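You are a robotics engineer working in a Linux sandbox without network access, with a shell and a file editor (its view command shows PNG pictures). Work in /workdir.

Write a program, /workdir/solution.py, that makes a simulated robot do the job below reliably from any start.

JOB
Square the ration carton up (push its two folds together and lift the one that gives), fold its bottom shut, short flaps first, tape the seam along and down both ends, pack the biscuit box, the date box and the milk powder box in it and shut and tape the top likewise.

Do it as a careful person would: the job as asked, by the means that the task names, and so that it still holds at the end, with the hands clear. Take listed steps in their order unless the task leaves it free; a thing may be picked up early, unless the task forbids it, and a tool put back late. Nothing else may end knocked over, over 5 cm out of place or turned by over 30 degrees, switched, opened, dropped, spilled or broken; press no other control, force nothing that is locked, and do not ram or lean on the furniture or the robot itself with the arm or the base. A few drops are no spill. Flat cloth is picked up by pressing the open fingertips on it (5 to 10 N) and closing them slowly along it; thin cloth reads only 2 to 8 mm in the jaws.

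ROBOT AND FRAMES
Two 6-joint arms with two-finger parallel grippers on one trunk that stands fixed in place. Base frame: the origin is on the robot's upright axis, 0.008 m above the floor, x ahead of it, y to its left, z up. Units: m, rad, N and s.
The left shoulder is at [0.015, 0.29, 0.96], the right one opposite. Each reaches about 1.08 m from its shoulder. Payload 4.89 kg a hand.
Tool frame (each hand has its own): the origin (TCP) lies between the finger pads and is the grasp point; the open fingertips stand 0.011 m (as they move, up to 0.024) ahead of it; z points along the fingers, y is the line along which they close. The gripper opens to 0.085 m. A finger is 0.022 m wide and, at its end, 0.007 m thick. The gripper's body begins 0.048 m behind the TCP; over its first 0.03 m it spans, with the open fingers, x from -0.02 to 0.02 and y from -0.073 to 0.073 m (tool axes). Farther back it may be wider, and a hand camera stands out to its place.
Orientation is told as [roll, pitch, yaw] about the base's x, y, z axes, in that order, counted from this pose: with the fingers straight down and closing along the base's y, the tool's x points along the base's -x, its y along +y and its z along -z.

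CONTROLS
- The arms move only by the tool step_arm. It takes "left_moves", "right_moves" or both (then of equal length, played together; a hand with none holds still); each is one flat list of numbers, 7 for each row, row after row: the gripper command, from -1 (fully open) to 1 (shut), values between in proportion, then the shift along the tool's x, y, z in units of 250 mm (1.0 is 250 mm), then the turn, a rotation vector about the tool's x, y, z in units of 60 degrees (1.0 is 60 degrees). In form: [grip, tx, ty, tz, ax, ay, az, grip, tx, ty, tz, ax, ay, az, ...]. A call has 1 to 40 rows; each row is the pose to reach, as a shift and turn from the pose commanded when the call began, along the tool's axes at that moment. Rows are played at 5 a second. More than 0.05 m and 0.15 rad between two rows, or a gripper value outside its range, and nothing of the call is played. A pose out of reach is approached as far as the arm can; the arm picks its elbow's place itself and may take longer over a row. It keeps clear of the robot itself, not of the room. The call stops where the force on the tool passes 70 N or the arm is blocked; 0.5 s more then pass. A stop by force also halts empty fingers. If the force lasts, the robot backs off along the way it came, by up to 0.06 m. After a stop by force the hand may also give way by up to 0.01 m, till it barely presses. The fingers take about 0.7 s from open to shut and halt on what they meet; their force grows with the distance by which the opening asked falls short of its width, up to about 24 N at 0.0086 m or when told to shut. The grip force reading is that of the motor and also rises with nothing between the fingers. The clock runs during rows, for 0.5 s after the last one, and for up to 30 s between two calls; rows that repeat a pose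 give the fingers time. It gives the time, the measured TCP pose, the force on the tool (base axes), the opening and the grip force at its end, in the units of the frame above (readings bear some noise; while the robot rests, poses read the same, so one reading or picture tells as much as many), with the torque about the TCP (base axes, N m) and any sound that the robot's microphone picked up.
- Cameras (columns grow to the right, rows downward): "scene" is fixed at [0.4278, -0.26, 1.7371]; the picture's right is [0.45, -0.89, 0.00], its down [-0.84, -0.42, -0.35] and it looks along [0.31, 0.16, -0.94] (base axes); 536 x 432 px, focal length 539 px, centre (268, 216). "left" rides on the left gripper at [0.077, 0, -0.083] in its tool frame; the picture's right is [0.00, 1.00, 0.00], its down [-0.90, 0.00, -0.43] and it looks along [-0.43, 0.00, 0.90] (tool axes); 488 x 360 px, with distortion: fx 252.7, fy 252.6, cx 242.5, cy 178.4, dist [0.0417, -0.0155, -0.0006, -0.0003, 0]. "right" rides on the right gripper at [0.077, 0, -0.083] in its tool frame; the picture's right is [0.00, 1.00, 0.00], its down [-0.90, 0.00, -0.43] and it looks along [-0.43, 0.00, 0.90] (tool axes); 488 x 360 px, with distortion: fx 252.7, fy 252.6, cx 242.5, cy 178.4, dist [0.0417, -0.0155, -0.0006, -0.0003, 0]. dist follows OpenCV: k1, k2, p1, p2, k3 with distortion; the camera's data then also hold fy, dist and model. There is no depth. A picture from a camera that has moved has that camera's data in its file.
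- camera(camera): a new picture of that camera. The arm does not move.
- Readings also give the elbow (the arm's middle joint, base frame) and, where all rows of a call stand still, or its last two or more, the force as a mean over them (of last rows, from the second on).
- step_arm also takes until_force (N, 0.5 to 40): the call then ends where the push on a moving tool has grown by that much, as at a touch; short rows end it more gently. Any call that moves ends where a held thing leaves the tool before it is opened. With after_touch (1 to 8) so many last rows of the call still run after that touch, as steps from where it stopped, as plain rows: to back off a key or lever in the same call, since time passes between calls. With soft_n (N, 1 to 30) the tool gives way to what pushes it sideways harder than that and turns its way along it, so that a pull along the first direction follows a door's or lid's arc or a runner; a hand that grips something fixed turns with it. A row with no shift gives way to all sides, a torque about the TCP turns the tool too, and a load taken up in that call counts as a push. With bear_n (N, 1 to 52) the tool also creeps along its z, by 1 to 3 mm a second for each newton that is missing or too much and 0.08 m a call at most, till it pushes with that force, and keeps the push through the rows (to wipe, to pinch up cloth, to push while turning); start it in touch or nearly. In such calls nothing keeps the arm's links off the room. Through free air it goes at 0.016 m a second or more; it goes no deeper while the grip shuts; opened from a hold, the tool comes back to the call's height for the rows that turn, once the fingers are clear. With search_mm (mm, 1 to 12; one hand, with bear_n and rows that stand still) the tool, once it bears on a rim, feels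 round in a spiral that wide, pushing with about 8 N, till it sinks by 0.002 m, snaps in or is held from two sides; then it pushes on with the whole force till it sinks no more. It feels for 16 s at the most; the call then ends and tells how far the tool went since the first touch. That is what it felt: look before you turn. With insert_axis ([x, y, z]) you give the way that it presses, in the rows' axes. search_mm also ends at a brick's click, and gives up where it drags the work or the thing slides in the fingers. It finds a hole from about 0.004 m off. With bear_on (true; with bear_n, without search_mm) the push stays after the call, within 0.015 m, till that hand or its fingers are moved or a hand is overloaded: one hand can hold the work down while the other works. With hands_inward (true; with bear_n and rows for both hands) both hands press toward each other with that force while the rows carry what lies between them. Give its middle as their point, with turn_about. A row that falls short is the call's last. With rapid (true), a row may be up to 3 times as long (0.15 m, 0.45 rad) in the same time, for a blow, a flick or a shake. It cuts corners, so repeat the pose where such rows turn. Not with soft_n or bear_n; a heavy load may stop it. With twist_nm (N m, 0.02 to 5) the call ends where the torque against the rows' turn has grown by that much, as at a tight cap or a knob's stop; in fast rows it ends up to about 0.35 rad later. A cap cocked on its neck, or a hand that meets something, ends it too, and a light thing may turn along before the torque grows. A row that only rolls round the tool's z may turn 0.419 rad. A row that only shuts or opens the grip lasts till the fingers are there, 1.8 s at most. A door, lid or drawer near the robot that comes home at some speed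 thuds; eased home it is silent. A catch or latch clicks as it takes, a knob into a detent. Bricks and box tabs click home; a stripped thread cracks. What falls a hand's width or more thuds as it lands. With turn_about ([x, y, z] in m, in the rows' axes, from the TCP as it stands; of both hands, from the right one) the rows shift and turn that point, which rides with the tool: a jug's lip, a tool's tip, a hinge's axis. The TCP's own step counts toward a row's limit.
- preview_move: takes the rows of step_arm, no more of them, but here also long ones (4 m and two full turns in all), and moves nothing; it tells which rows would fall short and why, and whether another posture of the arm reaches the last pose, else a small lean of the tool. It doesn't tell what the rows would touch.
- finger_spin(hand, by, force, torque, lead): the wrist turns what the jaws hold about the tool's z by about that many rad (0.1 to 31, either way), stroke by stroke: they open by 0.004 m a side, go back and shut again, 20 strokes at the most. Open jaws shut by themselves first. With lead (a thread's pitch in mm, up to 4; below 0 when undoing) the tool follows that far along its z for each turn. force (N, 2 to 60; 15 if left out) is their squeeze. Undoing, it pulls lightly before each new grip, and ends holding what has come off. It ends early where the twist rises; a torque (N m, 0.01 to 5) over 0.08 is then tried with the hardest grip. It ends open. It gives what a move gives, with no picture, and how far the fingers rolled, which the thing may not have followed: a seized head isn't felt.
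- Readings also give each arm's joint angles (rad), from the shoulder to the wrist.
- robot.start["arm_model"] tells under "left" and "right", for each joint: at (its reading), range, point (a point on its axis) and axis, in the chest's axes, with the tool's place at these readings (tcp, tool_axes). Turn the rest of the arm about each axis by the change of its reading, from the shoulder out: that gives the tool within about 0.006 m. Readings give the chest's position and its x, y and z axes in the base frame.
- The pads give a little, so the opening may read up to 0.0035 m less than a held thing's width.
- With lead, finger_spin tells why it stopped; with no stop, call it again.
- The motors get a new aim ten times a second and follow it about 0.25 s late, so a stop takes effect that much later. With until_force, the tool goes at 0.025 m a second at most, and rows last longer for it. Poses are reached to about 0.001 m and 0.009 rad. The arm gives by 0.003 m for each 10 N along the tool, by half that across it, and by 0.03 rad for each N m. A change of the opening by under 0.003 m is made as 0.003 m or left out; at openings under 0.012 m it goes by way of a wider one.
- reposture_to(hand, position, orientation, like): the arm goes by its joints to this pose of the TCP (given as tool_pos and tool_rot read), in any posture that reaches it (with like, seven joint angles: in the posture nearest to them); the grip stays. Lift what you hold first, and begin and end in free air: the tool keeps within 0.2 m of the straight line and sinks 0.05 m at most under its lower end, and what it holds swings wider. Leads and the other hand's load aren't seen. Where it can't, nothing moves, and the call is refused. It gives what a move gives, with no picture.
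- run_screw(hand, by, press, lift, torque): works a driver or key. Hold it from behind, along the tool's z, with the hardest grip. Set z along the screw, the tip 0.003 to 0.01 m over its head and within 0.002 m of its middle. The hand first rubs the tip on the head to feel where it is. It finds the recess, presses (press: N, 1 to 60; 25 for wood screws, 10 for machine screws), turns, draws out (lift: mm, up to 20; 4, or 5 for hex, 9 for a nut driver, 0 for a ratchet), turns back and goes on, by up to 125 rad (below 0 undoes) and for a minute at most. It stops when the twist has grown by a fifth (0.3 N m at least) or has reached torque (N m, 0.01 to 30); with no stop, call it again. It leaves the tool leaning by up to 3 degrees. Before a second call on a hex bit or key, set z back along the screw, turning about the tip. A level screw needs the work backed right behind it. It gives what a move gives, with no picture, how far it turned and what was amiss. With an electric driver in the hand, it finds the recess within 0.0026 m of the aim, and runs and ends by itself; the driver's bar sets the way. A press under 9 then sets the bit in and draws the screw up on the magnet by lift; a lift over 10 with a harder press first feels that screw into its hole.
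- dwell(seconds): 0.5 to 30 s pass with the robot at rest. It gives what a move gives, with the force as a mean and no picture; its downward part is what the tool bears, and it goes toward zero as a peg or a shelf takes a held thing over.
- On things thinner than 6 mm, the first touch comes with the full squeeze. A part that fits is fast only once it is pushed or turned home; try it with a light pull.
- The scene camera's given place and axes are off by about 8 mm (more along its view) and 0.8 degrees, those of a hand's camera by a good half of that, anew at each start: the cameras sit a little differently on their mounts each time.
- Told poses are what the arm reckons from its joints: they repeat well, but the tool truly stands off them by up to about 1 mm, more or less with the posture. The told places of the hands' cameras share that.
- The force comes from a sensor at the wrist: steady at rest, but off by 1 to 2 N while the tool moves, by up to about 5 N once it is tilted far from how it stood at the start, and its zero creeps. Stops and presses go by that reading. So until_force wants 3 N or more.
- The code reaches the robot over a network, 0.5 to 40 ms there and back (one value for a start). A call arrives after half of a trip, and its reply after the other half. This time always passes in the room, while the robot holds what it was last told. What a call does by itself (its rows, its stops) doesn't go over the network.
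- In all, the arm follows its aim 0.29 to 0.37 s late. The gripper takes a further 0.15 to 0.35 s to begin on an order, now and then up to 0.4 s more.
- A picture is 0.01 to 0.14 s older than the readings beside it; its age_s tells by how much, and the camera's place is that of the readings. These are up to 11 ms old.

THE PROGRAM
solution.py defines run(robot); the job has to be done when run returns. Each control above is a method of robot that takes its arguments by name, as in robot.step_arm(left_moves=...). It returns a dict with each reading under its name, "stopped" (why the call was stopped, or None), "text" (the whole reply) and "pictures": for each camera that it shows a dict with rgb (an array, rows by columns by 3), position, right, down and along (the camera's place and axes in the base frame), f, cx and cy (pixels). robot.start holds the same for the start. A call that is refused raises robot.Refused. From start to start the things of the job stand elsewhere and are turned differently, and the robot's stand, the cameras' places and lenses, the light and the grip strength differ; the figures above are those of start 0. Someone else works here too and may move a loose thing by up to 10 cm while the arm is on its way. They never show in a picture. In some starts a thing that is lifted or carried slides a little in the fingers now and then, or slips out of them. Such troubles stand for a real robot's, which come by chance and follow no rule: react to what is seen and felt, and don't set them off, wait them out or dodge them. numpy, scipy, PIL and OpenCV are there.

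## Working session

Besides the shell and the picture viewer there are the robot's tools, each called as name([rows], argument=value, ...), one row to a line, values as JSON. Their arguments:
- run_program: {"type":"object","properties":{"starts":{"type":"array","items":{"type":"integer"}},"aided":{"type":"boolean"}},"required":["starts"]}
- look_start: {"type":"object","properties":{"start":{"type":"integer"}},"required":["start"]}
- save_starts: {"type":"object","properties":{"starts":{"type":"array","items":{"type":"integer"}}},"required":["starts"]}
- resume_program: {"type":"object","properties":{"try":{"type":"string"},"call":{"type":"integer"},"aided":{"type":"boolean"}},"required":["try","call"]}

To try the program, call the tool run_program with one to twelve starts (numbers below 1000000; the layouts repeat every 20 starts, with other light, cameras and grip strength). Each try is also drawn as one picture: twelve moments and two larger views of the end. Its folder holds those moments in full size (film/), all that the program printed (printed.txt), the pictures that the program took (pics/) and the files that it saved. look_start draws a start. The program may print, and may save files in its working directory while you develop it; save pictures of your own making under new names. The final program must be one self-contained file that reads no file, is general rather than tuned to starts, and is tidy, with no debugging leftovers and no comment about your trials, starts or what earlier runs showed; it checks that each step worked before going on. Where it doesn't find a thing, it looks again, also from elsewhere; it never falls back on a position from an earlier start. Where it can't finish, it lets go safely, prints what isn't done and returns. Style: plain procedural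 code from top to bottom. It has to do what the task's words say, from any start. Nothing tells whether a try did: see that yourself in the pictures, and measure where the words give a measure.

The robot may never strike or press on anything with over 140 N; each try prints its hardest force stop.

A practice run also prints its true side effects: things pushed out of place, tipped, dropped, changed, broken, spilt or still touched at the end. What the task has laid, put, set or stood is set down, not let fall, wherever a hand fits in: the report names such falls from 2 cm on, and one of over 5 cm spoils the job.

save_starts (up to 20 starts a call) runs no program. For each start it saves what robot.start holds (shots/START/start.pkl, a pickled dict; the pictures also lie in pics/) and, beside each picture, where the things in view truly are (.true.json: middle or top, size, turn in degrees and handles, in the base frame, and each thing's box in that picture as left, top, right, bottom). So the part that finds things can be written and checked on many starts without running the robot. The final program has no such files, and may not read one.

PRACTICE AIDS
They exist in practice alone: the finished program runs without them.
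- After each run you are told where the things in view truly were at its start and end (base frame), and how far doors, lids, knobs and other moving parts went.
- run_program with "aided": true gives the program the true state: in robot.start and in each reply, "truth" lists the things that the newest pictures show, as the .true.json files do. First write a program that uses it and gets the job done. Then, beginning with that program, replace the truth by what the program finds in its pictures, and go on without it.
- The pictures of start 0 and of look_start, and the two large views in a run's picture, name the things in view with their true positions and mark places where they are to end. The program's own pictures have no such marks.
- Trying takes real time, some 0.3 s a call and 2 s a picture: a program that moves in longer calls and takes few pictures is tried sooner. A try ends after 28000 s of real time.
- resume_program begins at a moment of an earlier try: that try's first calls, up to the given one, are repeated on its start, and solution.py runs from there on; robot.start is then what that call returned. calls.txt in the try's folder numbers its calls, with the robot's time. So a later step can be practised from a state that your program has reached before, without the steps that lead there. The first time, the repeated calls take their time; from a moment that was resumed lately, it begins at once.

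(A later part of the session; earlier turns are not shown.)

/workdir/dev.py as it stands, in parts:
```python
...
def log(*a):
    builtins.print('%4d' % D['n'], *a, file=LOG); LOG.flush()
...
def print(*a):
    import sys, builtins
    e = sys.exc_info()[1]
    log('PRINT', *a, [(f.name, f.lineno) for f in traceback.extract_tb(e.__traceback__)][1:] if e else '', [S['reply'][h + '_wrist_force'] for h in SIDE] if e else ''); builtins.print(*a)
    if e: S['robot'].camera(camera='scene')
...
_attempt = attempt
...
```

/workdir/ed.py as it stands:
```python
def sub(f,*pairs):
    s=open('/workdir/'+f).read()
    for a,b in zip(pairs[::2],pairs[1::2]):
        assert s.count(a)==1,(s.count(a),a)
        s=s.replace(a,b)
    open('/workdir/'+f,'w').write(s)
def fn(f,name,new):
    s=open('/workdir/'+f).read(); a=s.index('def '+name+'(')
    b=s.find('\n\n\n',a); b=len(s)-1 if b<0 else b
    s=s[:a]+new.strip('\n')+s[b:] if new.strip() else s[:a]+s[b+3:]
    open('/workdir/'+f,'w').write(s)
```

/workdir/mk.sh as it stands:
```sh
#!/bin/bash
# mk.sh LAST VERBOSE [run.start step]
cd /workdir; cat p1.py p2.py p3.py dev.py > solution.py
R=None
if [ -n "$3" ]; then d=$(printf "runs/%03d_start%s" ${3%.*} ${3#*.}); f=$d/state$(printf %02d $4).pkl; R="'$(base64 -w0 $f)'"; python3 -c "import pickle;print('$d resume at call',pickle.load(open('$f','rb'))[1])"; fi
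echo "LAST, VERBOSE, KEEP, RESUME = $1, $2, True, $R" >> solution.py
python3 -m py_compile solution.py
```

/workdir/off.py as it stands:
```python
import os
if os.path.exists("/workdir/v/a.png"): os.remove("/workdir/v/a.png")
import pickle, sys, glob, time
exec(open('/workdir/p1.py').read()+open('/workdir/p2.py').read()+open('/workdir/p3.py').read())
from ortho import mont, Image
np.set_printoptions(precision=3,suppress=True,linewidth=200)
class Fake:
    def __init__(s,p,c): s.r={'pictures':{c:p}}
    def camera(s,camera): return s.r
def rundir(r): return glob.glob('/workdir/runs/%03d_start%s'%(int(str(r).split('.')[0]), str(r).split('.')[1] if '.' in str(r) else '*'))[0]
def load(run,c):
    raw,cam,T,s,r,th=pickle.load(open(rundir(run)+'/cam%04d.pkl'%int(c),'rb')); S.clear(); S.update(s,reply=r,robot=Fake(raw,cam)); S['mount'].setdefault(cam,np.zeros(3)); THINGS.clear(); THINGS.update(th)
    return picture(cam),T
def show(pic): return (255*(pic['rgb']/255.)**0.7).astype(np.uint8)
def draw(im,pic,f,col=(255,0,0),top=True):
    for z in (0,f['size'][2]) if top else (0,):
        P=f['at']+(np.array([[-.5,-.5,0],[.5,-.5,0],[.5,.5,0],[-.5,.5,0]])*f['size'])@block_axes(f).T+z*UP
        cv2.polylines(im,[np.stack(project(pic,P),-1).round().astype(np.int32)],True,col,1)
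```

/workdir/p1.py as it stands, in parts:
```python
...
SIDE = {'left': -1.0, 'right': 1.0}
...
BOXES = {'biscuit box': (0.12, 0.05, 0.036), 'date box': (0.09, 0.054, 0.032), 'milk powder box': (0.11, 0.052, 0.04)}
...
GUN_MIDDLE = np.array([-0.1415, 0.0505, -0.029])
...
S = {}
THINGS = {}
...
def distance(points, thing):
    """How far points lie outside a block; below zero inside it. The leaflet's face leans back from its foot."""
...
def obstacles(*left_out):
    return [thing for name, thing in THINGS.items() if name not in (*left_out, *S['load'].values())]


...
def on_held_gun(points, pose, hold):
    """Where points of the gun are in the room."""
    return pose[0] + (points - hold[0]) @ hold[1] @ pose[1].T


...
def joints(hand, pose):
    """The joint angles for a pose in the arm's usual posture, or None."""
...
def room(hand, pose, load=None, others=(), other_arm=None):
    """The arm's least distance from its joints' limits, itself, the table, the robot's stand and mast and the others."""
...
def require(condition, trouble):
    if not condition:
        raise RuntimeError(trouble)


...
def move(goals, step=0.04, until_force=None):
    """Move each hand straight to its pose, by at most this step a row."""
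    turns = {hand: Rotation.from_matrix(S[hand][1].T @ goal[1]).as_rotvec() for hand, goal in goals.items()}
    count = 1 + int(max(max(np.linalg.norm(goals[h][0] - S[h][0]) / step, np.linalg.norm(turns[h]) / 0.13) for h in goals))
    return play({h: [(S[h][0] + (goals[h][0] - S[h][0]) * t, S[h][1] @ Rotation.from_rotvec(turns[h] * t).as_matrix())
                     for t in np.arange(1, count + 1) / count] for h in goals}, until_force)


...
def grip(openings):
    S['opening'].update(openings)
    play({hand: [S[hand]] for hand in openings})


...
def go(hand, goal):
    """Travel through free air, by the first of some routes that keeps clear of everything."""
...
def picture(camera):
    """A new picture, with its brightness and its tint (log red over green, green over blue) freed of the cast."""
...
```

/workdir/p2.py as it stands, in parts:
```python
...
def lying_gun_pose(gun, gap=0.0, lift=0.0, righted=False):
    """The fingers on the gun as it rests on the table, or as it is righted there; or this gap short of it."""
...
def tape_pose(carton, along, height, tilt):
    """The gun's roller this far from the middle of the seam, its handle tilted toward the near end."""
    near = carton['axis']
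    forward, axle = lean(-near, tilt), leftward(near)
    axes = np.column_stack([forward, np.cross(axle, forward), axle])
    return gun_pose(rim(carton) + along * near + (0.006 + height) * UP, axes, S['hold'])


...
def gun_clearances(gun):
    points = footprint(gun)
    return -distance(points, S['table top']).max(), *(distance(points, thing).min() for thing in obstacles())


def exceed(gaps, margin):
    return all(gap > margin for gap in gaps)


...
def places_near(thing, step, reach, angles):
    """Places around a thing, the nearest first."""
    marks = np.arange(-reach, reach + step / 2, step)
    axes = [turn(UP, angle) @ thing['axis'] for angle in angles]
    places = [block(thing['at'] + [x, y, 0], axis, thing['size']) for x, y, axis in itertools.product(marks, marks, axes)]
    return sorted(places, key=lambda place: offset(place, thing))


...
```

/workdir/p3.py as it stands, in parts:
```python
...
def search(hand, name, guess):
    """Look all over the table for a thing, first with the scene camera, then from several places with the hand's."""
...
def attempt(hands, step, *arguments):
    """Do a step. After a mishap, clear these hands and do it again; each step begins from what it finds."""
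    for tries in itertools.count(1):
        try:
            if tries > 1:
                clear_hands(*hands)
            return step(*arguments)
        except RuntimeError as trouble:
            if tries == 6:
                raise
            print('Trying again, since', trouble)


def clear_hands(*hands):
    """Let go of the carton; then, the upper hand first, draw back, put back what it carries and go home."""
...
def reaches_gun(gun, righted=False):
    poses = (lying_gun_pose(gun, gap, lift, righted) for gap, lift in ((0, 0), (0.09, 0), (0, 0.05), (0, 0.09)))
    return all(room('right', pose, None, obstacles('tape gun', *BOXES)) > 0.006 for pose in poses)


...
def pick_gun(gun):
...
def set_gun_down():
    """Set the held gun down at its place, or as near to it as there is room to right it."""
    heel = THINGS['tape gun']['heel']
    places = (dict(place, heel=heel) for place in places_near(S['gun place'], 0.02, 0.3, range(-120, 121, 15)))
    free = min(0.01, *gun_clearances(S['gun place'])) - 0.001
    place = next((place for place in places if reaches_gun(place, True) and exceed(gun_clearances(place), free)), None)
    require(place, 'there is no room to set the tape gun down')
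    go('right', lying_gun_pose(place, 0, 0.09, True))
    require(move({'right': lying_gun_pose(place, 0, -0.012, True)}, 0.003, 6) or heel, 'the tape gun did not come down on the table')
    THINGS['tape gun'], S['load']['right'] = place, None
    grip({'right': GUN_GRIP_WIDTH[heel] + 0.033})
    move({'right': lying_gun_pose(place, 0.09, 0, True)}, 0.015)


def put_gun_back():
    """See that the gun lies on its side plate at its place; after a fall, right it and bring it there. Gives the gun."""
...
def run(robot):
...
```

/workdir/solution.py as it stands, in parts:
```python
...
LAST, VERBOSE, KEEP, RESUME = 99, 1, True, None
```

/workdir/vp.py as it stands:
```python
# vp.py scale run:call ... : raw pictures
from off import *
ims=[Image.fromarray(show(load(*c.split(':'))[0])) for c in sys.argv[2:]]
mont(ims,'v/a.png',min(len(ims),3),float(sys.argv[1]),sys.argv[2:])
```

```bash
cd /workdir && python3 - <<'E'
import glob,re,collections
R=collections.defaultdict(list)
for d in glob.glob('runs/05[02]*'):
    best={};step=0
    for l in open(d+'/log.txt'):
        m=re.search(r'=== step (\d+)',l)
        if m: step=int(m[1])
        m=re.match(r' *(\d+) see carton .* h([\d.]+) fit ([\d.]+)',l)
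        if m: best[m[1]]=max(best.get(m[1],(0,)),(float(m[3]),m[2],step))
    for f,h,s in best.values(): R[s,h].append(f)
for k in sorted(R): print(k,len(R[k]),sorted(R[k])[:12])
E
./mk.sh 10 1 52.10 9
```

```text
(0, '0.008') 12 [0.66, 0.74, 0.76, 0.76, 0.78, 0.78, 0.78, 0.79, 0.79, 0.79, 0.8, 0.81]
(4, '0.008') 12 [0.7, 0.75, 0.75, 0.76, 0.77, 0.78, 0.79, 0.79, 0.79, 0.79, 0.79, 0.81]
(5, '0.008') 12 [0.71, 0.73, 0.74, 0.75, 0.75, 0.76, 0.77, 0.77, 0.77, 0.78, 0.78, 0.79]
(6, '0.008') 58 [0.45, 0.45, 0.45, 0.45, 0.47, 0.48, 0.48, 0.49, 0.49, 0.49, 0.49, 0.49]
(6, '0.177') 32 [0.71, 0.72, 0.72, 0.72, 0.73, 0.73, 0.73, 0.74, 0.74, 0.74, 0.74, 0.74]
(7, '0.177') 12 [0.74, 0.74, 0.75, 0.76, 0.76, 0.76, 0.77, 0.77, 0.77, 0.78, 0.78, 0.79]
(7, '0.271') 12 [0.66, 0.67, 0.68, 0.69, 0.69, 0.69, 0.7, 0.7, 0.71, 0.73, 0.75, 0.78]
(8, '0.271') 32 [0.65, 0.66, 0.67, 0.68, 0.68, 0.69, 0.69, 0.69, 0.69, 0.7, 0.7, 0.7]
(10, '0.189') 8 [0.75, 0.75, 0.77, 0.78, 0.79, 0.8, 0.8, 0.81]
(10, '0.247') 8 [0.79, 0.8, 0.8, 0.81, 0.81, 0.82, 0.82, 0.82]
(11, '0.187') 8 [0.67, 0.68, 0.69, 0.71, 0.72, 0.73, 0.74, 0.75]
(11, '0.247') 8 [0.79, 0.8, 0.8, 0.81, 0.81, 0.81, 0.82, 0.82]
(12, '0.187') 11 [0.67, 0.68, 0.69, 0.7, 0.72, 0.73, 0.73, 0.73, 0.74, 0.74, 0.75]
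(13, '0.187') 8 [0.66, 0.69, 0.69, 0.7, 0.7, 0.73, 0.74, 0.76]
(14, '0.187') 10 [0.67, 0.69, 0.7, 0.7, 0.72, 0.75, 0.77, 0.77, 0.77, 0.77]
(15, '0.187') 8 [0.66, 0.69, 0.69, 0.71, 0.71, 0.75, 0.77, 0.77]
(16, '0.187') 8 [0.65, 0.68, 0.69, 0.72, 0.72, 0.74, 0.74, 0.74]
runs/052_start10 resume at call 216
```

```bash
cd /workdir && cat > mk.sh <<'E'
#!/bin/bash
# mk.sh LAST VERBOSE [run.start step [camcall]]   ; EXTRA=file appends a dev file
cd /workdir; cat p1.py p2.py p3.py dev.py $EXTRA > solution.py
R=None
if [ -n "$3" ]; then d=$(printf "runs/%03d_start%s" ${3%.*} ${3#*.}); f=$d/state$(printf %02d $4).pkl
if [ -n "$5" ]; then f=/tmp/st.pkl; python3 -c "import pickle;c=pickle.load(open('$d/cam%04d.pkl'%$5,'rb'));pickle.dump(($4,$5,c[3],c[5]),open('$f','wb'))"; fi
R="'$(base64 -w0 $f)'"; python3 -c "import pickle;print('$d resume at call',pickle.load(open('$f','rb'))[1])"; fi
echo "LAST, VERBOSE, KEEP, RESUME = $1, $2, True, $R" >> solution.py
python3 -m py_compile solution.py
E
./mk.sh 10 1 52.10 10 335
```

```text
runs/052_start10 resume at call 335
```

resume_program(try="runs/052_start10", call=335, aided=true)

```text
start 10: the program ran to its end; ended at 856 s after 48 calls; force stops 0; side effects: none; picture: runs/053_start10/film.png
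truly, at the start (base frame, m): biscuit box middle [0.662, 0.04, 0.75], turned 70.0 degrees; ration carton inside top [0.504, -0.211, 0.82], turned -77.0 degrees; date box middle [0.682, 0.219, 0.748], turned 1.0 degrees; milk powder box middle [0.469, 0.075, 0.752], turned 15.0 degrees; ration carton back wall middle [0.586, -0.366, 0.743], turned to 178.0 degrees (shut 90.0, open 0.0); ration carton back top flap middle [0.677, -0.345, 0.743], turned to 0.0 degrees (shut 90.0, open 0.0); ration carton back bottom flap middle [0.494, -0.387, 0.743], turned to 0.0 degrees (shut 90.0, open 0.0); red tape gun middle [0.762, -0.577, 0.761], turned 39.0 degrees; ration carton front top flap middle [0.639, -0.18, 0.734], turned to 0.0 degrees (shut 90.0, open 0.0); ration carton front bottom flap middle [0.456, -0.222, 0.734], turned to 0.0 degrees (shut 90.0, open 0.0); ration carton left wall middle [0.54, -0.166, 0.741], turned to 2.0 degrees (shut 90.0, open 0.0); ration carton left top flap middle [0.627, -0.146, 0.741], turned to 0.0 degrees (shut 90.0, open 0.0); ration carton left bottom flap middle [0.452, -0.187, 0.741], turned to 0.0 degrees (shut 90.0, open 0.0)
truly, at the end (base frame, m): ration carton middle [0.516, -0.041, 0.868], turned -20.0 degrees; biscuit box middle [0.803, 0.18, 0.75], turned 70.0 degrees; ration carton inside top [0.546, 0.04, 0.913], turned -20.0 degrees; date box middle [0.762, 0.318, 0.748], turned 0.0 degrees; milk powder box middle [0.47, 0.275, 0.752], turned 15.0 degrees
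truly, parts that move: ration carton back wall turns from 90 (shut) to 0 (open) degrees: 178 at the start, 45 to 178 on the way, 89.8 at the end; ration carton back top flap turns from 90 (shut) to 0 (open) degrees: 0 at the start, 0 to 2.5 on the way, 1.7 at the end; ration carton back bottom flap turns from 90 (shut) to 0 (open) degrees: 0 at the start, 0 to 90.3 on the way, 90.3 at the end; ration carton front top flap turns from 90 (shut) to 0 (open) degrees: 0 at the start, -1.5 to 0.6 on the way, -0.5 at the end; ration carton front bottom flap turns from 90 (shut) to 0 (open) degrees: 0 at the start, 0 to 90.3 on the way, 90.2 at the end; ration carton left wall turns from 90 (shut) to 0 (open) degrees: 2 at the start, 2 to 135 on the way, 90.2 at the end; ration carton left top flap turns from 90 (shut) to 0 (open) degrees: 0 at the start, 0 to 0 on the way, -0 at the end; ration carton left bottom flap turns from 90 (shut) to 0 (open) degrees: 0 at the start, 0 to 92.9 on the way, 90 at the end
Trying again, since the tape gun slipped out of the fingers
The carton is packed and taped.
```

```bash
cd /workdir && cat $(ls -d runs/* | tail -1)/log.txt | cut -c1-220
```

```text
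 335 === step 10 put_gun_back t=723
 337 see tape gun [ 0.79  -0.467] heel0 -48 h0.058 fit 0.38 ERR [ 0. -8.] mm -26.6 deg tilt 175
 339 see tape gun [ 0.797 -0.461] heel180 -20 h0.065 fit 0.84 ERR [2. 1.] mm 1.0 deg tilt 176
 343 grip {'right': 0.0} [(0.0219, 35.4)]
 346 STOP stopped in row 27 (right hand): the held thing left the tool; the commanded pose is now the measured one
 346    ['heard: thud'] [-0.2, 2.1, -2.4]
 346 PRINT Trying again, since the tape gun slipped out of the fingers [('put_gun_back', 1070), ('set_gun_down', 1059), ('go', 379), ('play', 280)] [[1.3, -0.3, 0.0], [-0.2, 2.1, -2.4]]
 348 grip {'left': 0.061700000000000005} [(0.0616, 0.1)]
 349 grip {'right': 0.012} [(0.0119, 0.0)]
 353 see tape gun None  tilt 0
 355 see tape gun None  tilt 0
 357 see tape gun None  tilt None
 359 see tape gun [ 0.778 -0.576] heel0 82 h0.058 fit 0.83  tilt None
 361 see tape gun [ 0.781 -0.577] heel0 82 h0.058 fit 0.81 ERR [2. 0.] mm 0.5 deg tilt 0
 363 see tape gun [ 0.78  -0.577] heel0 83 h0.058 fit 0.54 ERR [2. 1.] mm 1.0 deg tilt 0
 366 grip {'right': 0.0} [(0.0224, 34.4)]
 370 grip {'right': 0.055} [(0.0551, 0.2)]
 373 see tape gun [ 0.763 -0.577] heel0 41 h0.058 fit 0.79 ERR [2. 0.] mm 0.8 deg tilt 0
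 380 PRINT The carton is packed and taped.  
 381 grip {'left': 0.0736} [(0.0737, 0.1)]
```

```bash
cd /workdir && cat > x_fine.py <<'E'
_play = play
def play(paths, until_force=None):
    if S['load']['right'] != 'tape gun' or until_force or list(paths) != ['right']: return _play(paths, until_force)
    P = paths['right']
    for i in range(0, len(P), 3):
        try: _play({'right': P[i:i + 3]})
        finally:
            r = S['reply']; A = S['right'][1]
            log('fine', i, S['right'][0], 'up in tool', A[2], 'F', r['right_wrist_force'], 'Ttool', A.T @ r['right_ft_torque'], r['right_grip_width'], r['right_gripper_force'])
            picture('right')
    return False
E
EXTRA=x_fine.py ./mk.sh 10 1 52.10 10 335
```

```text
runs/052_start10 resume at call 335
```

resume_program(try="runs/052_start10", call=335, aided=true)

```text
start 10: the program ran to its end; ended at 936 s after 139 calls; force stops 0; side effects: none; picture: runs/054_start10/film.png
truly, at the start (base frame, m): biscuit box middle [0.662, 0.04, 0.75], turned 70.0 degrees; ration carton inside top [0.504, -0.211, 0.82], turned -77.0 degrees; date box middle [0.682, 0.219, 0.748], turned 1.0 degrees; milk powder box middle [0.469, 0.075, 0.752], turned 15.0 degrees; ration carton back wall middle [0.586, -0.366, 0.743], turned to 178.0 degrees (shut 90.0, open 0.0); ration carton back top flap middle [0.677, -0.345, 0.743], turned to 0.0 degrees (shut 90.0, open 0.0); ration carton back bottom flap middle [0.494, -0.387, 0.743], turned to 0.0 degrees (shut 90.0, open 0.0); red tape gun middle [0.762, -0.577, 0.761], turned 39.0 degrees; ration carton front top flap middle [0.639, -0.18, 0.734], turned to 0.0 degrees (shut 90.0, open 0.0); ration carton front bottom flap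 middle [0.456, -0.222, 0.734], turned to 0.0 degrees (shut 90.0, open 0.0); ration carton left wall middle [0.54, -0.166, 0.741], turned to 2.0 degrees (shut 90.0, open 0.0); ration carton left top flap middle [0.627, -0.146, 0.741], turned to 0.0 degrees (shut 90.0, open 0.0); ration carton left bottom flap middle [0.452, -0.187, 0.741], turned to 0.0 degrees (shut 90.0, open 0.0)
truly, at the end (base frame, m): ration carton middle [0.516, -0.041, 0.868], turned -20.0 degrees; biscuit box middle [0.803, 0.18, 0.75], turned 70.0 degrees; ration carton inside top [0.546, 0.04, 0.913], turned -20.0 degrees; date box middle [0.762, 0.318, 0.748], turned 0.0 degrees; milk powder box middle [0.47, 0.275, 0.752], turned 15.0 degrees
truly, parts that move: ration carton back wall turns from 90 (shut) to 0 (open) degrees: 178 at the start, 89.8 to 178 on the way, 89.8 at the end; ration carton back top flap turns from 90 (shut) to 0 (open) degrees: 0 at the start, 0 to 1.7 on the way, 1.7 at the end; ration carton back bottom flap turns from 90 (shut) to 0 (open) degrees: 0 at the start, 0 to 90.3 on the way, 90.3 at the end; ration carton front top flap turns from 90 (shut) to 0 (open) degrees: 0 at the start, -0.5 to 0 on the way, -0.5 at the end; ration carton front bottom flap turns from 90 (shut) to 0 (open) degrees: 0 at the start, 0 to 90.2 on the way, 90.2 at the end; ration carton left wall turns from 90 (shut) to 0 (open) degrees: 2 at the start, 2 to 90.2 on the way, 90.2 at the end; ration carton left top flap turns from 90 (shut) to 0 (open) degrees: 0 at the start, 0 to 0 on the way, -0 at the end; ration carton left bottom flap turns from 90 (shut) to 0 (open) degrees: 0 at the start, 0 to 90 on the way, 90 at the end
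Trying again, since the tape gun slipped out of the fingers
The carton is packed and taped.
```

```bash
cd /workdir && cat $(ls -d runs/* | tail -1)/log.txt | cut -c1-170 | head -90
```

```text
 335 === step 10 put_gun_back t=723
 337 see tape gun [ 0.789 -0.465] heel180 -19 h0.065 fit 0.54 ERR [-6. -5.] mm 2.0 deg tilt 175
 339 see tape gun [ 0.793 -0.461] heel180 -20 h0.065 fit 0.87 ERR [-2. -1.] mm 0.5 deg tilt 176
 343 grip {'right': 0.0} [(0.0219, 35.0)]
 344 fine 0 [ 0.741 -0.423  0.799] up in tool [ 0.743  0.    -0.669] F [-0.4, 0.0, -3.1] Ttool [ 0.135 -0.153  0.045] 0.0219 34.7
 346 fine 3 [ 0.741 -0.423  0.839] up in tool [ 0.743  0.    -0.669] F [-0.2, 0.4, -3.3] Ttool [ 0.088 -0.139  0.038] 0.0219 34.2
 348 fine 0 [ 0.741 -0.423  0.93 ] up in tool [ 0.743 -0.    -0.669] F [-0.2, 0.3, -4.0] Ttool [ 0.086 -0.262  0.021] 0.0219 34.7
 350 fine 3 [ 0.74  -0.426  0.99 ] up in tool [ 0.736 -0.081 -0.673] F [-0.1, 0.8, -3.9] Ttool [-0.007 -0.279 -0.004] 0.0219 34.9
 352 fine 6 [ 0.739 -0.435  0.99 ] up in tool [ 0.663 -0.312 -0.68 ] F [-0.7, 0.9, -3.8] Ttool [-0.091 -0.185  0.012] 0.0219 34.8
 354 fine 9 [ 0.738 -0.444  0.99 ] up in tool [ 0.522 -0.511 -0.683] F [-0.1, 0.8, -3.8] Ttool [-0.195 -0.172 -0.006] 0.0219 34.9
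 356 fine 12 [ 0.736 -0.454  0.99 ] up in tool [ 0.324 -0.656 -0.682] F [0.1, 1.4, -3.9] Ttool [-0.289 -0.003 -0.032] 0.0219 34.7
 358 fine 15 [ 0.735 -0.463  0.99 ] up in tool [ 0.088 -0.732 -0.676] F [0.2, 1.2, -4.3] Ttool [-0.257  0.09  -0.042] 0.0219 35.2
 360 fine 18 [ 0.734 -0.472  0.99 ] up in tool [-0.165 -0.728 -0.666] F [0.4, 1.6, -4.2] Ttool [-0.25  0.24 -0.08] 0.0219 35.2
 362 fine 21 [ 0.733 -0.481  0.99 ] up in tool [-0.409 -0.639 -0.652] F [0.4, 1.8, -4.5] Ttool [-0.133  0.328 -0.085] 0.0219 35.0
 364 fine 24 [ 0.731 -0.49   0.99 ] up in tool [-0.616 -0.469 -0.633] F [0.3, 1.8, -5.2] Ttool [ 0.043  0.336 -0.118] 0.0219 34.3
 366 fine 27 [ 0.73  -0.499  0.99 ] up in tool [-0.758 -0.229 -0.61 ] F [0.4, 2.0, -5.1] Ttool [ 0.151  0.34  -0.103] 0.0219 34.5
 368 fine 30 [ 0.729 -0.509  0.99 ] up in tool [-0.81   0.06  -0.584] F [0.3, 1.9, -5.3] Ttool [ 0.23   0.214 -0.143] 0.0219 35.0
 370 fine 33 [ 0.728 -0.518  0.99 ] up in tool [-0.749  0.366 -0.553] F [0.3, 2.3, -5.6] Ttool [ 0.35   0.119 -0.16 ] 0.0219 35.1
 372 fine 36 [ 0.727 -0.527  0.99 ] up in tool [-0.564  0.642 -0.519] F [0.1, 2.4, -5.5] Ttool [ 0.396 -0.013 -0.176] 0.0219 35.3
 374 fine 39 [ 0.725 -0.536  0.99 ] up in tool [-0.264  0.836 -0.482] F [0.3, 2.2, -5.7] Ttool [ 0.358 -0.089 -0.142] 0.0219 34.8
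 376 fine 42 [ 0.724 -0.545  0.99 ] up in tool [ 0.112  0.89  -0.441] F [0.4, 2.9, -5.7] Ttool [ 0.317 -0.249 -0.127] 0.0219 35.3
 378 fine 45 [ 0.723 -0.554  0.99 ] up in tool [ 0.492  0.774 -0.398] F [0.3, 2.2, -5.9] Ttool [ 0.209 -0.277 -0.081] 0.0219 34.6
 380 fine 48 [ 0.722 -0.564  0.99 ] up in tool [ 0.79   0.502 -0.352] F [-0.1, 2.4, -6.4] Ttool [ 0.043 -0.283 -0.023] 0.0219 35.0
 382 fine 51 [ 0.72  -0.573  0.99 ] up in tool [ 0.943  0.134 -0.304] F [-0.2, 2.4, -5.8] Ttool [-0.098 -0.267  0.038] 0.0219 35.1
 384 fine 54 [ 0.719 -0.582  0.99 ] up in tool [ 0.935 -0.248 -0.254] F [-0.1, 2.3, -6.4] Ttool [-0.127 -0.164  0.045] 0.0219 35.3
 386 fine 57 [ 0.718 -0.591  0.99 ] up in tool [ 0.79  -0.579 -0.202] F [0.5, 2.3, -6.4] Ttool [-0.114 -0.155  0.046] 0.0219 35.1
 388 fine 60 [ 0.717 -0.6    0.99 ] up in tool [ 0.552 -0.821 -0.149] F [0.2, 2.1, -6.7] Ttool [-0.098 -0.045  0.018] 0.0219 34.1
 390 fine 63 [ 0.715 -0.61   0.99 ] up in tool [ 0.265 -0.96  -0.095] F [-0.3, 2.0, -7.0] Ttool [-0.119  0.05   0.009] 0.0219 34.4
 392 fine 66 [ 0.715 -0.616  0.961] up in tool [ 0.065 -0.996 -0.058] F [-0.6, 2.6, -6.6] Ttool [-0.147  0.122 -0.013] 0.0219 35.1
 394 fine 69 [ 0.715 -0.616  0.903] up in tool [ 0.065 -0.996 -0.058] F [-0.2, 2.4, -6.6] Ttool [-0.161  0.041 -0.02 ] 0.0219 34.8
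 397 grip {'right': 0.055} [(0.0556, 0.0)]
 401 see tape gun [ 0.711 -0.573] heel90 65 h0.130 fit 0.73 ERR [ 1. -4.] mm 0.0 deg tilt 90
 403 see tape gun [ 0.701 -0.571] heel90 68 h0.130 fit 0.72 ERR [-1.  5.] mm 2.5 deg tilt 90
 408 grip {'right': 0.0} [(0.0543, 34.8)]
 409 fine 0 [ 0.712 -0.55   0.856] up in tool [ 0.743  0.    -0.669] F [-0.2, 1.3, -5.9] Ttool [-0.106  0.066 -0.013] 0.054 33.7
 411 fine 3 [ 0.712 -0.55   0.896] up in tool [ 0.743  0.    -0.669] F [0.0, 1.6, -5.8] Ttool [-0.072  0.004 -0.02 ] 0.054 33.8
 413 fine 0 [ 0.74  -0.559  0.896] up in tool [ 0.761 -0.259 -0.595] F [-0.2, 1.5, -6.0] Ttool [-0.131  0.069 -0.08 ] 0.054 33.9
 415 fine 3 [ 0.767 -0.568  0.896] up in tool [ 0.675 -0.528 -0.515] F [-0.4, 2.1, -6.1] Ttool [-0.177  0.09  -0.13 ] 0.054 33.7
 417 fine 6 [ 0.794 -0.577  0.896] up in tool [ 0.478 -0.766 -0.43 ] F [-0.1, 1.9, -6.6] Ttool [-0.067  0.165 -0.16 ] 0.054 33.7
 419 fine 9 [ 0.794 -0.577  0.896] up in tool [ 0.478 -0.766 -0.43 ] F [-0.6, 1.7, -6.3] Ttool [-0.094  0.182 -0.174] 0.054 33.4
 422 grip {'right': 0.08499999999999999} [(0.0853, 0.1)]
 425 see tape gun [ 0.754 -0.562] heel0 20 h0.058 fit 0.80 ERR [2. 0.] mm 0.3 deg tilt 0
 427 see tape gun [ 0.755 -0.561] heel0 21 h0.058 fit 0.56 ERR [3. 1.] mm 0.9 deg tilt 0
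 430 grip {'right': 0.0} [(0.0227, 34.4)]
 431 fine 0 [ 0.713 -0.596  0.802] up in tool [ 0.743  0.    -0.669] F [0.2, 1.9, -0.6] Ttool [-0.224 -0.006 -0.054] 0.0192 1.6
 433 STOP stopped in row 1 (right hand): the held thing left the tool; the commanded pose is now the measured one
 433 fine 3 [ 0.713 -0.596  0.804] up in tool [ 0.745  0.009 -0.667] F [0.2, 1.7, -0.9] Ttool [-0.185  0.045 -0.057] 0.0 28.3
 434 PRINT Trying again, since the tape gun slipped out of the fingers [('put_gun_back', 1075), ('pick_gun', 1049), ('nudge', 298), ('move', 293), ('play', 1513), ('play'
 436 grip {'left': 0.061700000000000005} [(0.0616, 0.0)]
 437 grip {'right': 0.012} [(0.0119, 0.0)]
 443 see tape gun [ 0.753 -0.564] heel0 21 h0.058 fit 0.79 ERR [3. 0.] mm 0.1 deg tilt 0
 445 see tape gun [ 0.753 -0.563] heel0 21 h0.058 fit 0.56 ERR [2. 1.] mm 0.3 deg tilt 0
 448 grip {'right': 0.0} [(0.0224, 34.4)]
 449 fine 0 [ 0.713 -0.598  0.802] up in tool [ 0.743  0.    -0.669] F [0.0, 1.4, -4.8] Ttool [-0.199 -0.261 -0.132] 0.0224 34.9
 451 fine 3 [ 0.713 -0.598  0.842] up in tool [ 0.743  0.    -0.669] F [-0.1, 1.4, -5.0] Ttool [-0.215 -0.229 -0.12 ] 0.0224 34.8
 453 fine 0 [ 0.723 -0.609  0.847] up in tool [ 0.739  0.004 -0.674] F [0.3, 1.5, -5.1] Ttool [-0.202 -0.293 -0.105] 0.0224 34.9
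 455 fine 3 [ 0.733 -0.619  0.851] up in tool [ 0.741  0.002 -0.672] F [0.2, 1.7, -5.1] Ttool [-0.204 -0.312 -0.122] 0.0224 35.0
 457 fine 6 [ 0.736 -0.623  0.852] up in tool [ 0.743  0.    -0.669] F [-0.2, 1.8, -5.4] Ttool [-0.25  -0.275 -0.114] 0.0224 34.7
 460 grip {'right': 0.055} [(0.0551, 0.1)]
 463 see tape gun [ 0.764 -0.578] heel0 40 h0.058 fit 0.79 ERR [ 3. -0.] mm 0.1 deg tilt 0
 471 PRINT The carton is packed and taped.  
 472 grip {'left': 0.0736} [(0.0737, 0.0)]
```

```bash
cd /workdir && cat > e.py <<'E'
from ed import *
sub('p3.py','''    places = (dict(place, heel=heel) for place in places_near(S['gun place'], 0.02, 0.3, range(-120, 121, 15)))
    free = min(0.01, *gun_clearances(S['gun place'])) - 0.001
    place = next((place for place in places if reaches_gun(place, True) and exceed(gun_clearances(place), free)), None)
    require(place, 'there is no room to set the tape gun down')
''','''    places = [dict(place, heel=heel) for place in places_near(S['gun place'], 0.03, 0.21, range(-120, 121, 15))]
    free = min(0.01, *gun_clearances(S['gun place'])) - 0.001
    for roll, place in itertools.product((np.pi, 2 * np.pi), places):
        if reaches_gun(place, True) and exceed(gun_clearances(place), free) and \\
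                abs(joints('right', lying_gun_pose(place, righted=True))[5] - joints('right', S['right'])[5]) < roll:
            break
    else:
        raise RuntimeError('there is no room to set the tape gun down')
''',"tries == 6","tries == 8")
E
python3 e.py; cat > x_drop.py <<'E'
_play = play
def play(paths, until_force=None):
    if 'drop' not in D or list(paths) != ['right']: return _play(paths, until_force)
    g = D.pop('drop'); P = paths['right']
    def over(p):
        c = on_held_gun(GUN_MIDDLE * [1, 1, 0], p, S['hold']); c[2] = S['table']
        return distance(c, S['table top']) < -0.1 and min(distance(c, t) for t in obstacles()) > 0.14
    ok = [i for i, p in enumerate(P) if over(p)] or [int(np.argmin([p[0][2] for p in P]))]
    i = g.choice(ok); _play({'right': P[:i + 1]})
    log('DROP', i, len(P), S['right'][0], 'up in gun', (S['right'][1] @ S['hold'][1].T)[2])
    S['load']['right'] = None; S['opening']['right'] = g.choice([0.023, 0.026, 0.04])
    _play({'right': P[i:i + 3] + [P[min(i + 2, len(P) - 1)]] * 3}); grip({'right': 0.085})
    raise RuntimeError('dropped')
def ends():
    g = np.random.default_rng(SEED); c = THINGS['carton']
    for k in range(COUNT):
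        def out():
            pick_gun(put_gun_back())
            if k % 2 == 0: D['drop'] = g
            try:
                go('right', tape_pose(c, -0.149, 0.05, -26))
                move({'right': tape_pose(c, -0.149, 0.06, -5)}); move({'right': tape_pose(c, 0.159, 0.06, 20)})
                D['drop'] = g; set_gun_down()
            except RuntimeError as e:
                D.pop('drop', None); log('   ', e)
        clear_hands(*SIDE)
        _attempt(SIDE, out)
        clear_hands(*SIDE)
        _attempt(SIDE, put_gun_back)
        log('RECOVERED', k)
SEED, COUNT = 1, 12
E
EXTRA=x_drop.py ./mk.sh 10 0 52.10 10 335
```

```text
runs/052_start10 resume at call 335
```

resume_program(try="runs/052_start10", call=335, aided=true)

```text
start 10: the program ran to its end; ended at 2609 s after 683 calls; force stops 0; side effects: none; picture: runs/055_start10/film.png
truly, at the start (base frame, m): biscuit box middle [0.662, 0.04, 0.75], turned 70.0 degrees; ration carton inside top [0.504, -0.211, 0.82], turned -77.0 degrees; date box middle [0.682, 0.219, 0.748], turned 1.0 degrees; milk powder box middle [0.469, 0.075, 0.752], turned 15.0 degrees; ration carton back wall middle [0.586, -0.366, 0.743], turned to 178.0 degrees (shut 90.0, open 0.0); ration carton back top flap middle [0.677, -0.345, 0.743], turned to 0.0 degrees (shut 90.0, open 0.0); ration carton back bottom flap middle [0.494, -0.387, 0.743], turned to 0.0 degrees (shut 90.0, open 0.0); red tape gun middle [0.762, -0.577, 0.761], turned 39.0 degrees; ration carton front top flap middle [0.639, -0.18, 0.734], turned to 0.0 degrees (shut 90.0, open 0.0); ration carton front bottom flap middle [0.456, -0.222, 0.734], turned to 0.0 degrees (shut 90.0, open 0.0); ration carton left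 wall middle [0.54, -0.166, 0.741], turned to 2.0 degrees (shut 90.0, open 0.0); ration carton left top flap middle [0.627, -0.146, 0.741], turned to 0.0 degrees (shut 90.0, open 0.0); ration carton left bottom flap middle [0.452, -0.187, 0.741], turned to 0.0 degrees (shut 90.0, open 0.0)
truly, at the end (base frame, m): ration carton middle [0.516, -0.041, 0.868], turned -20.0 degrees; biscuit box middle [0.803, 0.18, 0.75], turned 70.0 degrees; ration carton inside top [0.546, 0.04, 0.913], turned -20.0 degrees; date box middle [0.762, 0.318, 0.748], turned 0.0 degrees; milk powder box middle [0.47, 0.275, 0.752], turned 15.0 degrees
truly, parts that move: ration carton back wall turns from 90 (shut) to 0 (open) degrees: 178 at the start, 89.8 to 178 on the way, 89.8 at the end; ration carton back top flap turns from 90 (shut) to 0 (open) degrees: 0 at the start, 0 to 0 on the way, 0 at the end; ration carton back bottom flap turns from 90 (shut) to 0 (open) degrees: 0 at the start, 0 to 90.3 on the way, 90.3 at the end; ration carton front top flap turns from 90 (shut) to 0 (open) degrees: 0 at the start, -0.5 to 0 on the way, -0.5 at the end; ration carton front bottom flap turns from 90 (shut) to 0 (open) degrees: 0 at the start, 0 to 90.2 on the way, 90.2 at the end; ration carton left wall turns from 90 (shut) to 0 (open) degrees: 2 at the start, 2 to 90.2 on the way, 90.2 at the end; ration carton left top flap turns from 90 (shut) to 0 (open) degrees: 0 at the start, 0 to 0 on the way, 0 at the end; ration carton left bottom flap turns from 90 (shut) to 0 (open) degrees: 0 at the start, 0 to 90 on the way, 90 at the end
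Trying again, since the tape gun slipped out of the fingers
Trying again, since the tape gun slipped out of the fingers
Trying again, since the tape gun slipped out of the fingers
Trying again, since the tape gun is out of reach
Trying again, since the tape gun is out of reach
Trying again, since the tape gun is out of reach
Trying again, since the tape gun is out of reach
Trying again, since the tape gun is out of reach
Trying again, since the tape gun is out of reach
Trying again, since the tape gun is out of reach
Stopped, since the tape gun is out of reach. Not done: laying the tape gun down, tipping the carton on its end, standing it upright, bringing it within reach, packing the biscuit box, packing the date box, packing the milk powder box, shutting the top, taping the top, putting the tape gun back.
```

```bash
cd /workdir && cat $(ls -d runs/* | tail -1)/log.txt | cut -c1-150 | grep -v "thud\|heel0.*tilt 0" | head -120
```

```text
 335 === step 10 put_gun_back t=723
 337 see tape gun [ 0.789 -0.465] heel180 -19 h0.065 fit 0.54 ERR [-6. -5.] mm 2.0 deg tilt 175
 339 see tape gun [ 0.795 -0.461] heel180 -22 h0.065 fit 0.94 ERR [ 0. -2.] mm -0.5 deg tilt 174
 352 see tape gun [ 0.732 -0.61 ] heel90 45 h0.130 fit 0.78 ERR [4. 1.] mm 1.0 deg tilt 90
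 354 see tape gun [ 0.729 -0.61 ] heel90 46 h0.130 fit 0.72 ERR [2. 3.] mm 1.5 deg tilt 90
 389 DROP 5 43 [ 0.743 -0.566  0.916] up in gun [-0.038 -0.186  0.982]
 391     dropped
 409 RECOVERED 0
 426 DROP 38 45 [ 0.738 -0.623  1.022] up in gun [-0.  0.  1.]
 428     dropped
 448 RECOVERED 1
 460 DROP 0 44 [ 0.74  -0.624  0.866] up in gun [-0.  0.  1.]
 462     dropped
 466 see tape gun [ 0.768 -0.631] heel180 76 h0.065 fit 0.90 ERR [-2. -0.] mm 0.5 deg tilt 176
 468 see tape gun [ 0.769 -0.631] heel180 76 h0.065 fit 1.00 ERR [-2. -1.] mm -0.0 deg tilt 176
 481 see tape gun [ 0.739 -0.62 ] heel90 42 h0.130 fit 0.81 ERR [4. 1.] mm 1.0 deg tilt 90
 483 see tape gun [ 0.736 -0.619] heel90 43 h0.130 fit 0.80 ERR [2. 3.] mm 2.0 deg tilt 90
 508 RECOVERED 2
 517 STOP stopped in row 6 (right hand): the held thing left the tool; the commanded pose is now the measured one
 517 PRINT Trying again, since the tape gun slipped out of the fingers [('out', 1529), ('pick_gun', 1049), ('nudge', 298), ('move', 293), ('play', 151
 534 DROP 40 45 [ 0.745 -0.633  0.954] up in gun [-0.  0.  1.]
 536     dropped
 539 see tape gun [ 0.735 -0.684] heel180 146 h0.065 fit 0.83 ERR [-3. -5.] mm 0.5 deg tilt 176
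 541 see tape gun [ 0.728 -0.688] heel180 145 h0.065 fit 0.92 ERR [ 1. -1.] mm 0.0 deg tilt 174
 552 see tape gun [ 0.71  -0.599] heel90 46 h0.130 fit 0.79 ERR [4. 2.] mm 1.5 deg tilt 90
 554 see tape gun [ 0.707 -0.599] heel90 46 h0.130 fit 0.76 ERR [2. 3.] mm 2.0 deg tilt 90
 578 RECOVERED 3
 589 DROP 2 42 [ 0.747 -0.619  0.897] up in gun [-0.006 -0.048  0.999]
 591     dropped
 609 RECOVERED 4
 626 STOP stopped in row 25 (right hand): the held thing left the tool; the commanded pose is now the measured one
 626     the tape gun slipped out of the fingers
 630 see tape gun [ 0.827 -0.55 ] heel90 99 h0.130 fit 0.80 ERR [ 2. -1.] mm -2.0 deg tilt 90
 632 see tape gun [ 0.823 -0.555] heel90 102 h0.130 fit 0.77 ERR [-2.  3.] mm 1.0 deg tilt 90
 651 STOP stopped in row 8 (right hand): the held thing left the tool; the commanded pose is now the measured one
 651 PRINT Trying again, since the tape gun slipped out of the fingers [('put_gun_back', 1074), ('set_gun_down', 1063), ('go', 379), ('play', 1514), (
 656 see tape gun [ 0.775 -0.628] heel90 49 h0.130 fit 0.83 ERR [ 4. -1.] mm 0.0 deg tilt 90
 668 see tape gun [ 0.759 -0.611] heel180 23 h0.065 fit 0.93 ERR [-1. -0.] mm 0.5 deg tilt 174
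 681 see tape gun [ 0.671 -0.569] heel90 78 h0.130 fit 0.71 ERR [ 2. 11.] mm 6.5 deg tilt 90
 683 see tape gun [ 0.678 -0.573] heel90 74 h0.130 fit 0.72 ERR [-1.  3.] mm 2.0 deg tilt 90
 708 RECOVERED 5
 718 DROP 5 42 [ 0.751 -0.575  0.916] up in gun [-0.036 -0.189  0.981]
 720     dropped
 736 RECOVERED 6
 752 DROP 39 44 [ 0.747 -0.635  0.954] up in gun [-0.  0.  1.]
 754     dropped
 757 see tape gun [ 0.738 -0.714] heel0 -54 h0.058 fit 0.38 ERR [36. 23.] mm -25.4 deg tilt 176
 760 see tape gun [ 0.698 -0.698] heel180 150 h0.065 fit 0.89 ERR [ 1. -1.] mm -0.5 deg tilt 176
 762 see tape gun [ 0.7   -0.699] heel180 150 h0.065 fit 0.82 ERR [-2. -1.] mm -1.0 deg tilt 176
 768 STOP stopped in row 16 (right hand): the held thing left the tool; the commanded pose is now the measured one
 768 PRINT Trying again, since the tape gun slipped out of the fingers [('put_gun_back', 1074), ('set_gun_down', 1063), ('go', 379), ('play', 1514), (
 773 see tape gun [ 0.652 -0.647] heel180 104 h0.065 fit 0.99 ERR [ 1. -3.] mm 0.5 deg tilt 176
 775 see tape gun [ 0.646 -0.648] heel180 104 h0.065 fit 0.99 ERR [1. 1.] mm 0.5 deg tilt 176
 787 see tape gun [ 0.712 -0.622] heel90 47 h0.130 fit 0.78 ERR [4. 3.] mm 2.0 deg tilt 90
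 790 see tape gun [ 0.71  -0.624] heel90 48 h0.130 fit 0.78 ERR [1. 4.] mm 2.5 deg tilt 90
 815 RECOVERED 7
 825 DROP 4 42 [ 0.752 -0.591  0.91 ] up in gun [-0.023 -0.143  0.989]
 827     dropped
 830 see tape gun [ 0.741 -0.638] heel180 111 h0.065 fit 0.80 ERR [-3. -3.] mm 0.0 deg tilt 174
 832 see tape gun [ 0.738 -0.637] heel180 111 h0.065 fit 0.97 ERR [ 1. -2.] mm -0.5 deg tilt 176
 843 see tape gun [ 0.716 -0.606] heel90 49 h0.130 fit 0.79 ERR [3. 1.] mm 1.0 deg tilt 90
 846 see tape gun [ 0.714 -0.608] heel90 50 h0.130 fit 0.79 ERR [1. 1.] mm 1.5 deg tilt 90
 870 RECOVERED 8
 885 DROP 31 44 [ 0.705 -0.553  1.101] up in gun [-0.03  -0.232  0.972]
 887     dropped
 905 RECOVERED 9
 917 DROP 0 41 [ 0.751 -0.636  0.866] up in gun [0. 0. 1.]
 919     dropped
 924 see tape gun [ 0.751 -0.646] heel180 92 h0.065 fit 0.90 ERR [-2. -4.] mm 0.0 deg tilt 176
 926 see tape gun [ 0.749 -0.644] heel180 92 h0.065 fit 0.99 ERR [-0. -2.] mm 0.5 deg tilt 176
 939 see tape gun [ 0.719 -0.59 ] heel90 46 h0.130 fit 0.79 ERR [4. 3.] mm 1.5 deg tilt 90
 941 see tape gun [ 0.718 -0.592] heel90 46 h0.130 fit 0.76 ERR [2. 3.] mm 1.5 deg tilt 90
 964 RECOVERED 10
 978 DROP 36 43 [ 0.752 -0.637  1.022] up in gun [0. 0. 1.]
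 980     dropped
 986 PRINT Trying again, since the tape gun is out of reach [('put_gun_back', 1079), ('pick_gun', 1038), ('plan_gun_grasp', 1033)] [[2.6, 0.0, 1.5], [
 990 PRINT Trying again, since the tape gun is out of reach [('put_gun_back', 1079), ('pick_gun', 1038), ('plan_gun_grasp', 1033)] [[2.1, -0.1, 1.5], 
 994 PRINT Trying again, since the tape gun is out of reach [('put_gun_back', 1079), ('pick_gun', 1038), ('plan_gun_grasp', 1033)] [[2.5, -0.4, 1.3], 
 999 PRINT Trying again, since the tape gun is out of reach [('put_gun_back', 1079), ('pick_gun', 1038), ('plan_gun_grasp', 1033)] [[2.2, -0.1, 1.4], 
1003 PRINT Trying again, since the tape gun is out of reach [('put_gun_back', 1079), ('pick_gun', 1038), ('plan_gun_grasp', 1033)] [[2.6, -0.1, 1.3], 
1008 PRINT Trying again, since the tape gun is out of reach [('put_gun_back', 1079), ('pick_gun', 1038), ('plan_gun_grasp', 1033)] [[2.3, -0.1, 1.4], 
1012 PRINT Trying again, since the tape gun is out of reach [('put_gun_back', 1079), ('pick_gun', 1038), ('plan_gun_grasp', 1033)] [[2.6, 0.2, 1.0], [
1016 PRINT Stopped, since the tape gun is out of reach. Not done: laying the tape gun down, tipping the carton on its end, standing it upright, bringi
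```

```bash
cd /workdir && grep -A8 "DROP 36" runs/055_start10/log.txt | cut -c1-150; grep -A3 "DROP" runs/055_start10/log.txt | grep "see tape" | cut -c1-80; python3 - <<'E'
from off import *
pic,T=load('55.10',986); g=THINGS['tape gun']; print(g,S['table top'],THINGS['leaflet'])
for S['slant'] in (48,24,0):
  for S['swivel'] in (0,8,-8):
    p=lying_gun_pose(g); print(S['slant'],S['swivel'],joints('right',p),[round(room('right',lying_gun_pose(g,*a),None,obstacles('tape gun',*BOXES)),3) for a in ((0,0),(0,.09))],reaches_gun(S['gun place']))
E
python3 vp.py 0.9 55.10:986 55.10:987
```

```text
 978 DROP 36 43 [ 0.752 -0.637  1.022] up in gun [0. 0. 1.]
 979    ['heard: thud, thud'] [0.4, 1.4, -1.1]
 980     dropped
 984 see tape gun [ 0.893 -0.715] heel0 84 h0.058 fit 0.84 ERR [3. 2.] mm -0.8 deg tilt 0
 986 see tape gun [ 0.895 -0.717] heel0 85 h0.058 fit 0.77 ERR [ 1. -0.] mm 0.0 deg tilt 0
 986 PRINT Trying again, since the tape gun is out of reach [('put_gun_back', 1079), ('pick_gun', 1038), ('plan_gun_grasp', 1033)] [[2.6, 0.0, 1.5], [
 990 see tape gun [ 0.895 -0.717] heel0 86 h0.058 fit 0.78 ERR [1. 0.] mm 0.5 deg tilt 0
 990 PRINT Trying again, since the tape gun is out of reach [('put_gun_back', 1079), ('pick_gun', 1038), ('plan_gun_grasp', 1033)] [[2.1, -0.1, 1.5], 
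 994 see tape gun [ 0.895 -0.717] heel0 85 h0.058 fit 0.75 ERR [ 1. -0.] mm 0.4 deg tilt 0
 395 see tape gun [ 0.789 -0.549] heel0 87 h0.058 fit 0.72 ERR [ 2. -0.] mm 0.5 
 433 see tape gun [ 0.819 -0.677] heel0 84 h0.058 fit 0.84 ERR [2. 0.] mm -0.1 d
 466 see tape gun [ 0.768 -0.631] heel180 76 h0.065 fit 0.90 ERR [-2. -0.] mm 0.
 539 see tape gun [ 0.735 -0.684] heel180 146 h0.065 fit 0.83 ERR [-3. -5.] mm 0
 595 see tape gun [ 0.765 -0.674] heel0 -6 h0.058 fit 0.84 ERR [2. 2.] mm -0.5 d
 723 see tape gun [ 0.759 -0.612] heel0 -2 h0.058 fit 0.84 ERR [1. 1.] mm 0.1 de
 757 see tape gun [ 0.738 -0.714] heel0 -54 h0.058 fit 0.38 ERR [36. 23.] mm -25
 830 see tape gun [ 0.741 -0.638] heel180 111 h0.065 fit 0.80 ERR [-3. -3.] mm 0
 890 see tape gun [ 0.771 -0.635] heel0 96 h0.058 fit 0.78 ERR [ 2. -0.] mm -0.0
 924 see tape gun [ 0.751 -0.646] heel180 92 h0.065 fit 0.90 ERR [-2. -4.] mm 0.
 984 see tape gun [ 0.893 -0.715] heel0 84 h0.058 fit 0.84 ERR [3. 2.] mm -0.8 d
{'at': array([ 0.893, -0.715,  0.73 ]), 'axis': array([0.102, 0.995, 0.   ]), 'size': (0.307, 0.125, 0.058), 'heel': 0, 'fit': np.float64(0.8363573503923845)} {'at': array([ 0.748, -0.229,  0.73 ]), 'axis': array([ 0.193, -0.981,  0.   ]), 'size': (np.float64(1.2429213197522924), np.float64(0.6396435479485366), 1.0)} {'at': array([ 0.934, -0.12 ,  0.73 ]), 'axis': array([ 0.096, -0.995,  0.   ]), 'size': (0.42, 0.193, 0.265), 'fit': np.float32(0.9113893)}
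48 0 None [-1.0, -1.0] True
48 8 None [-1.0, -1.0] True
48 -8 None [-1.0, -1.0] True
24 0 None [-1.0, -1.0] True
24 8 None [-1.0, -1.0] True
24 -8 None [-1.0, -1.0] True
0 0 [-0.537  1.354  0.337  1.691  1.571  1.136] [np.float64(0.011), np.float64(-0.022)] True
0 8 [-0.537  1.354  0.337  1.691  1.571  0.996] [np.float64(0.011), np.float64(-0.022)] True
0 -8 [-0.537  1.354  0.337  1.691  1.571  1.275] [np.float64(0.011), np.float64(-0.022)] True
```

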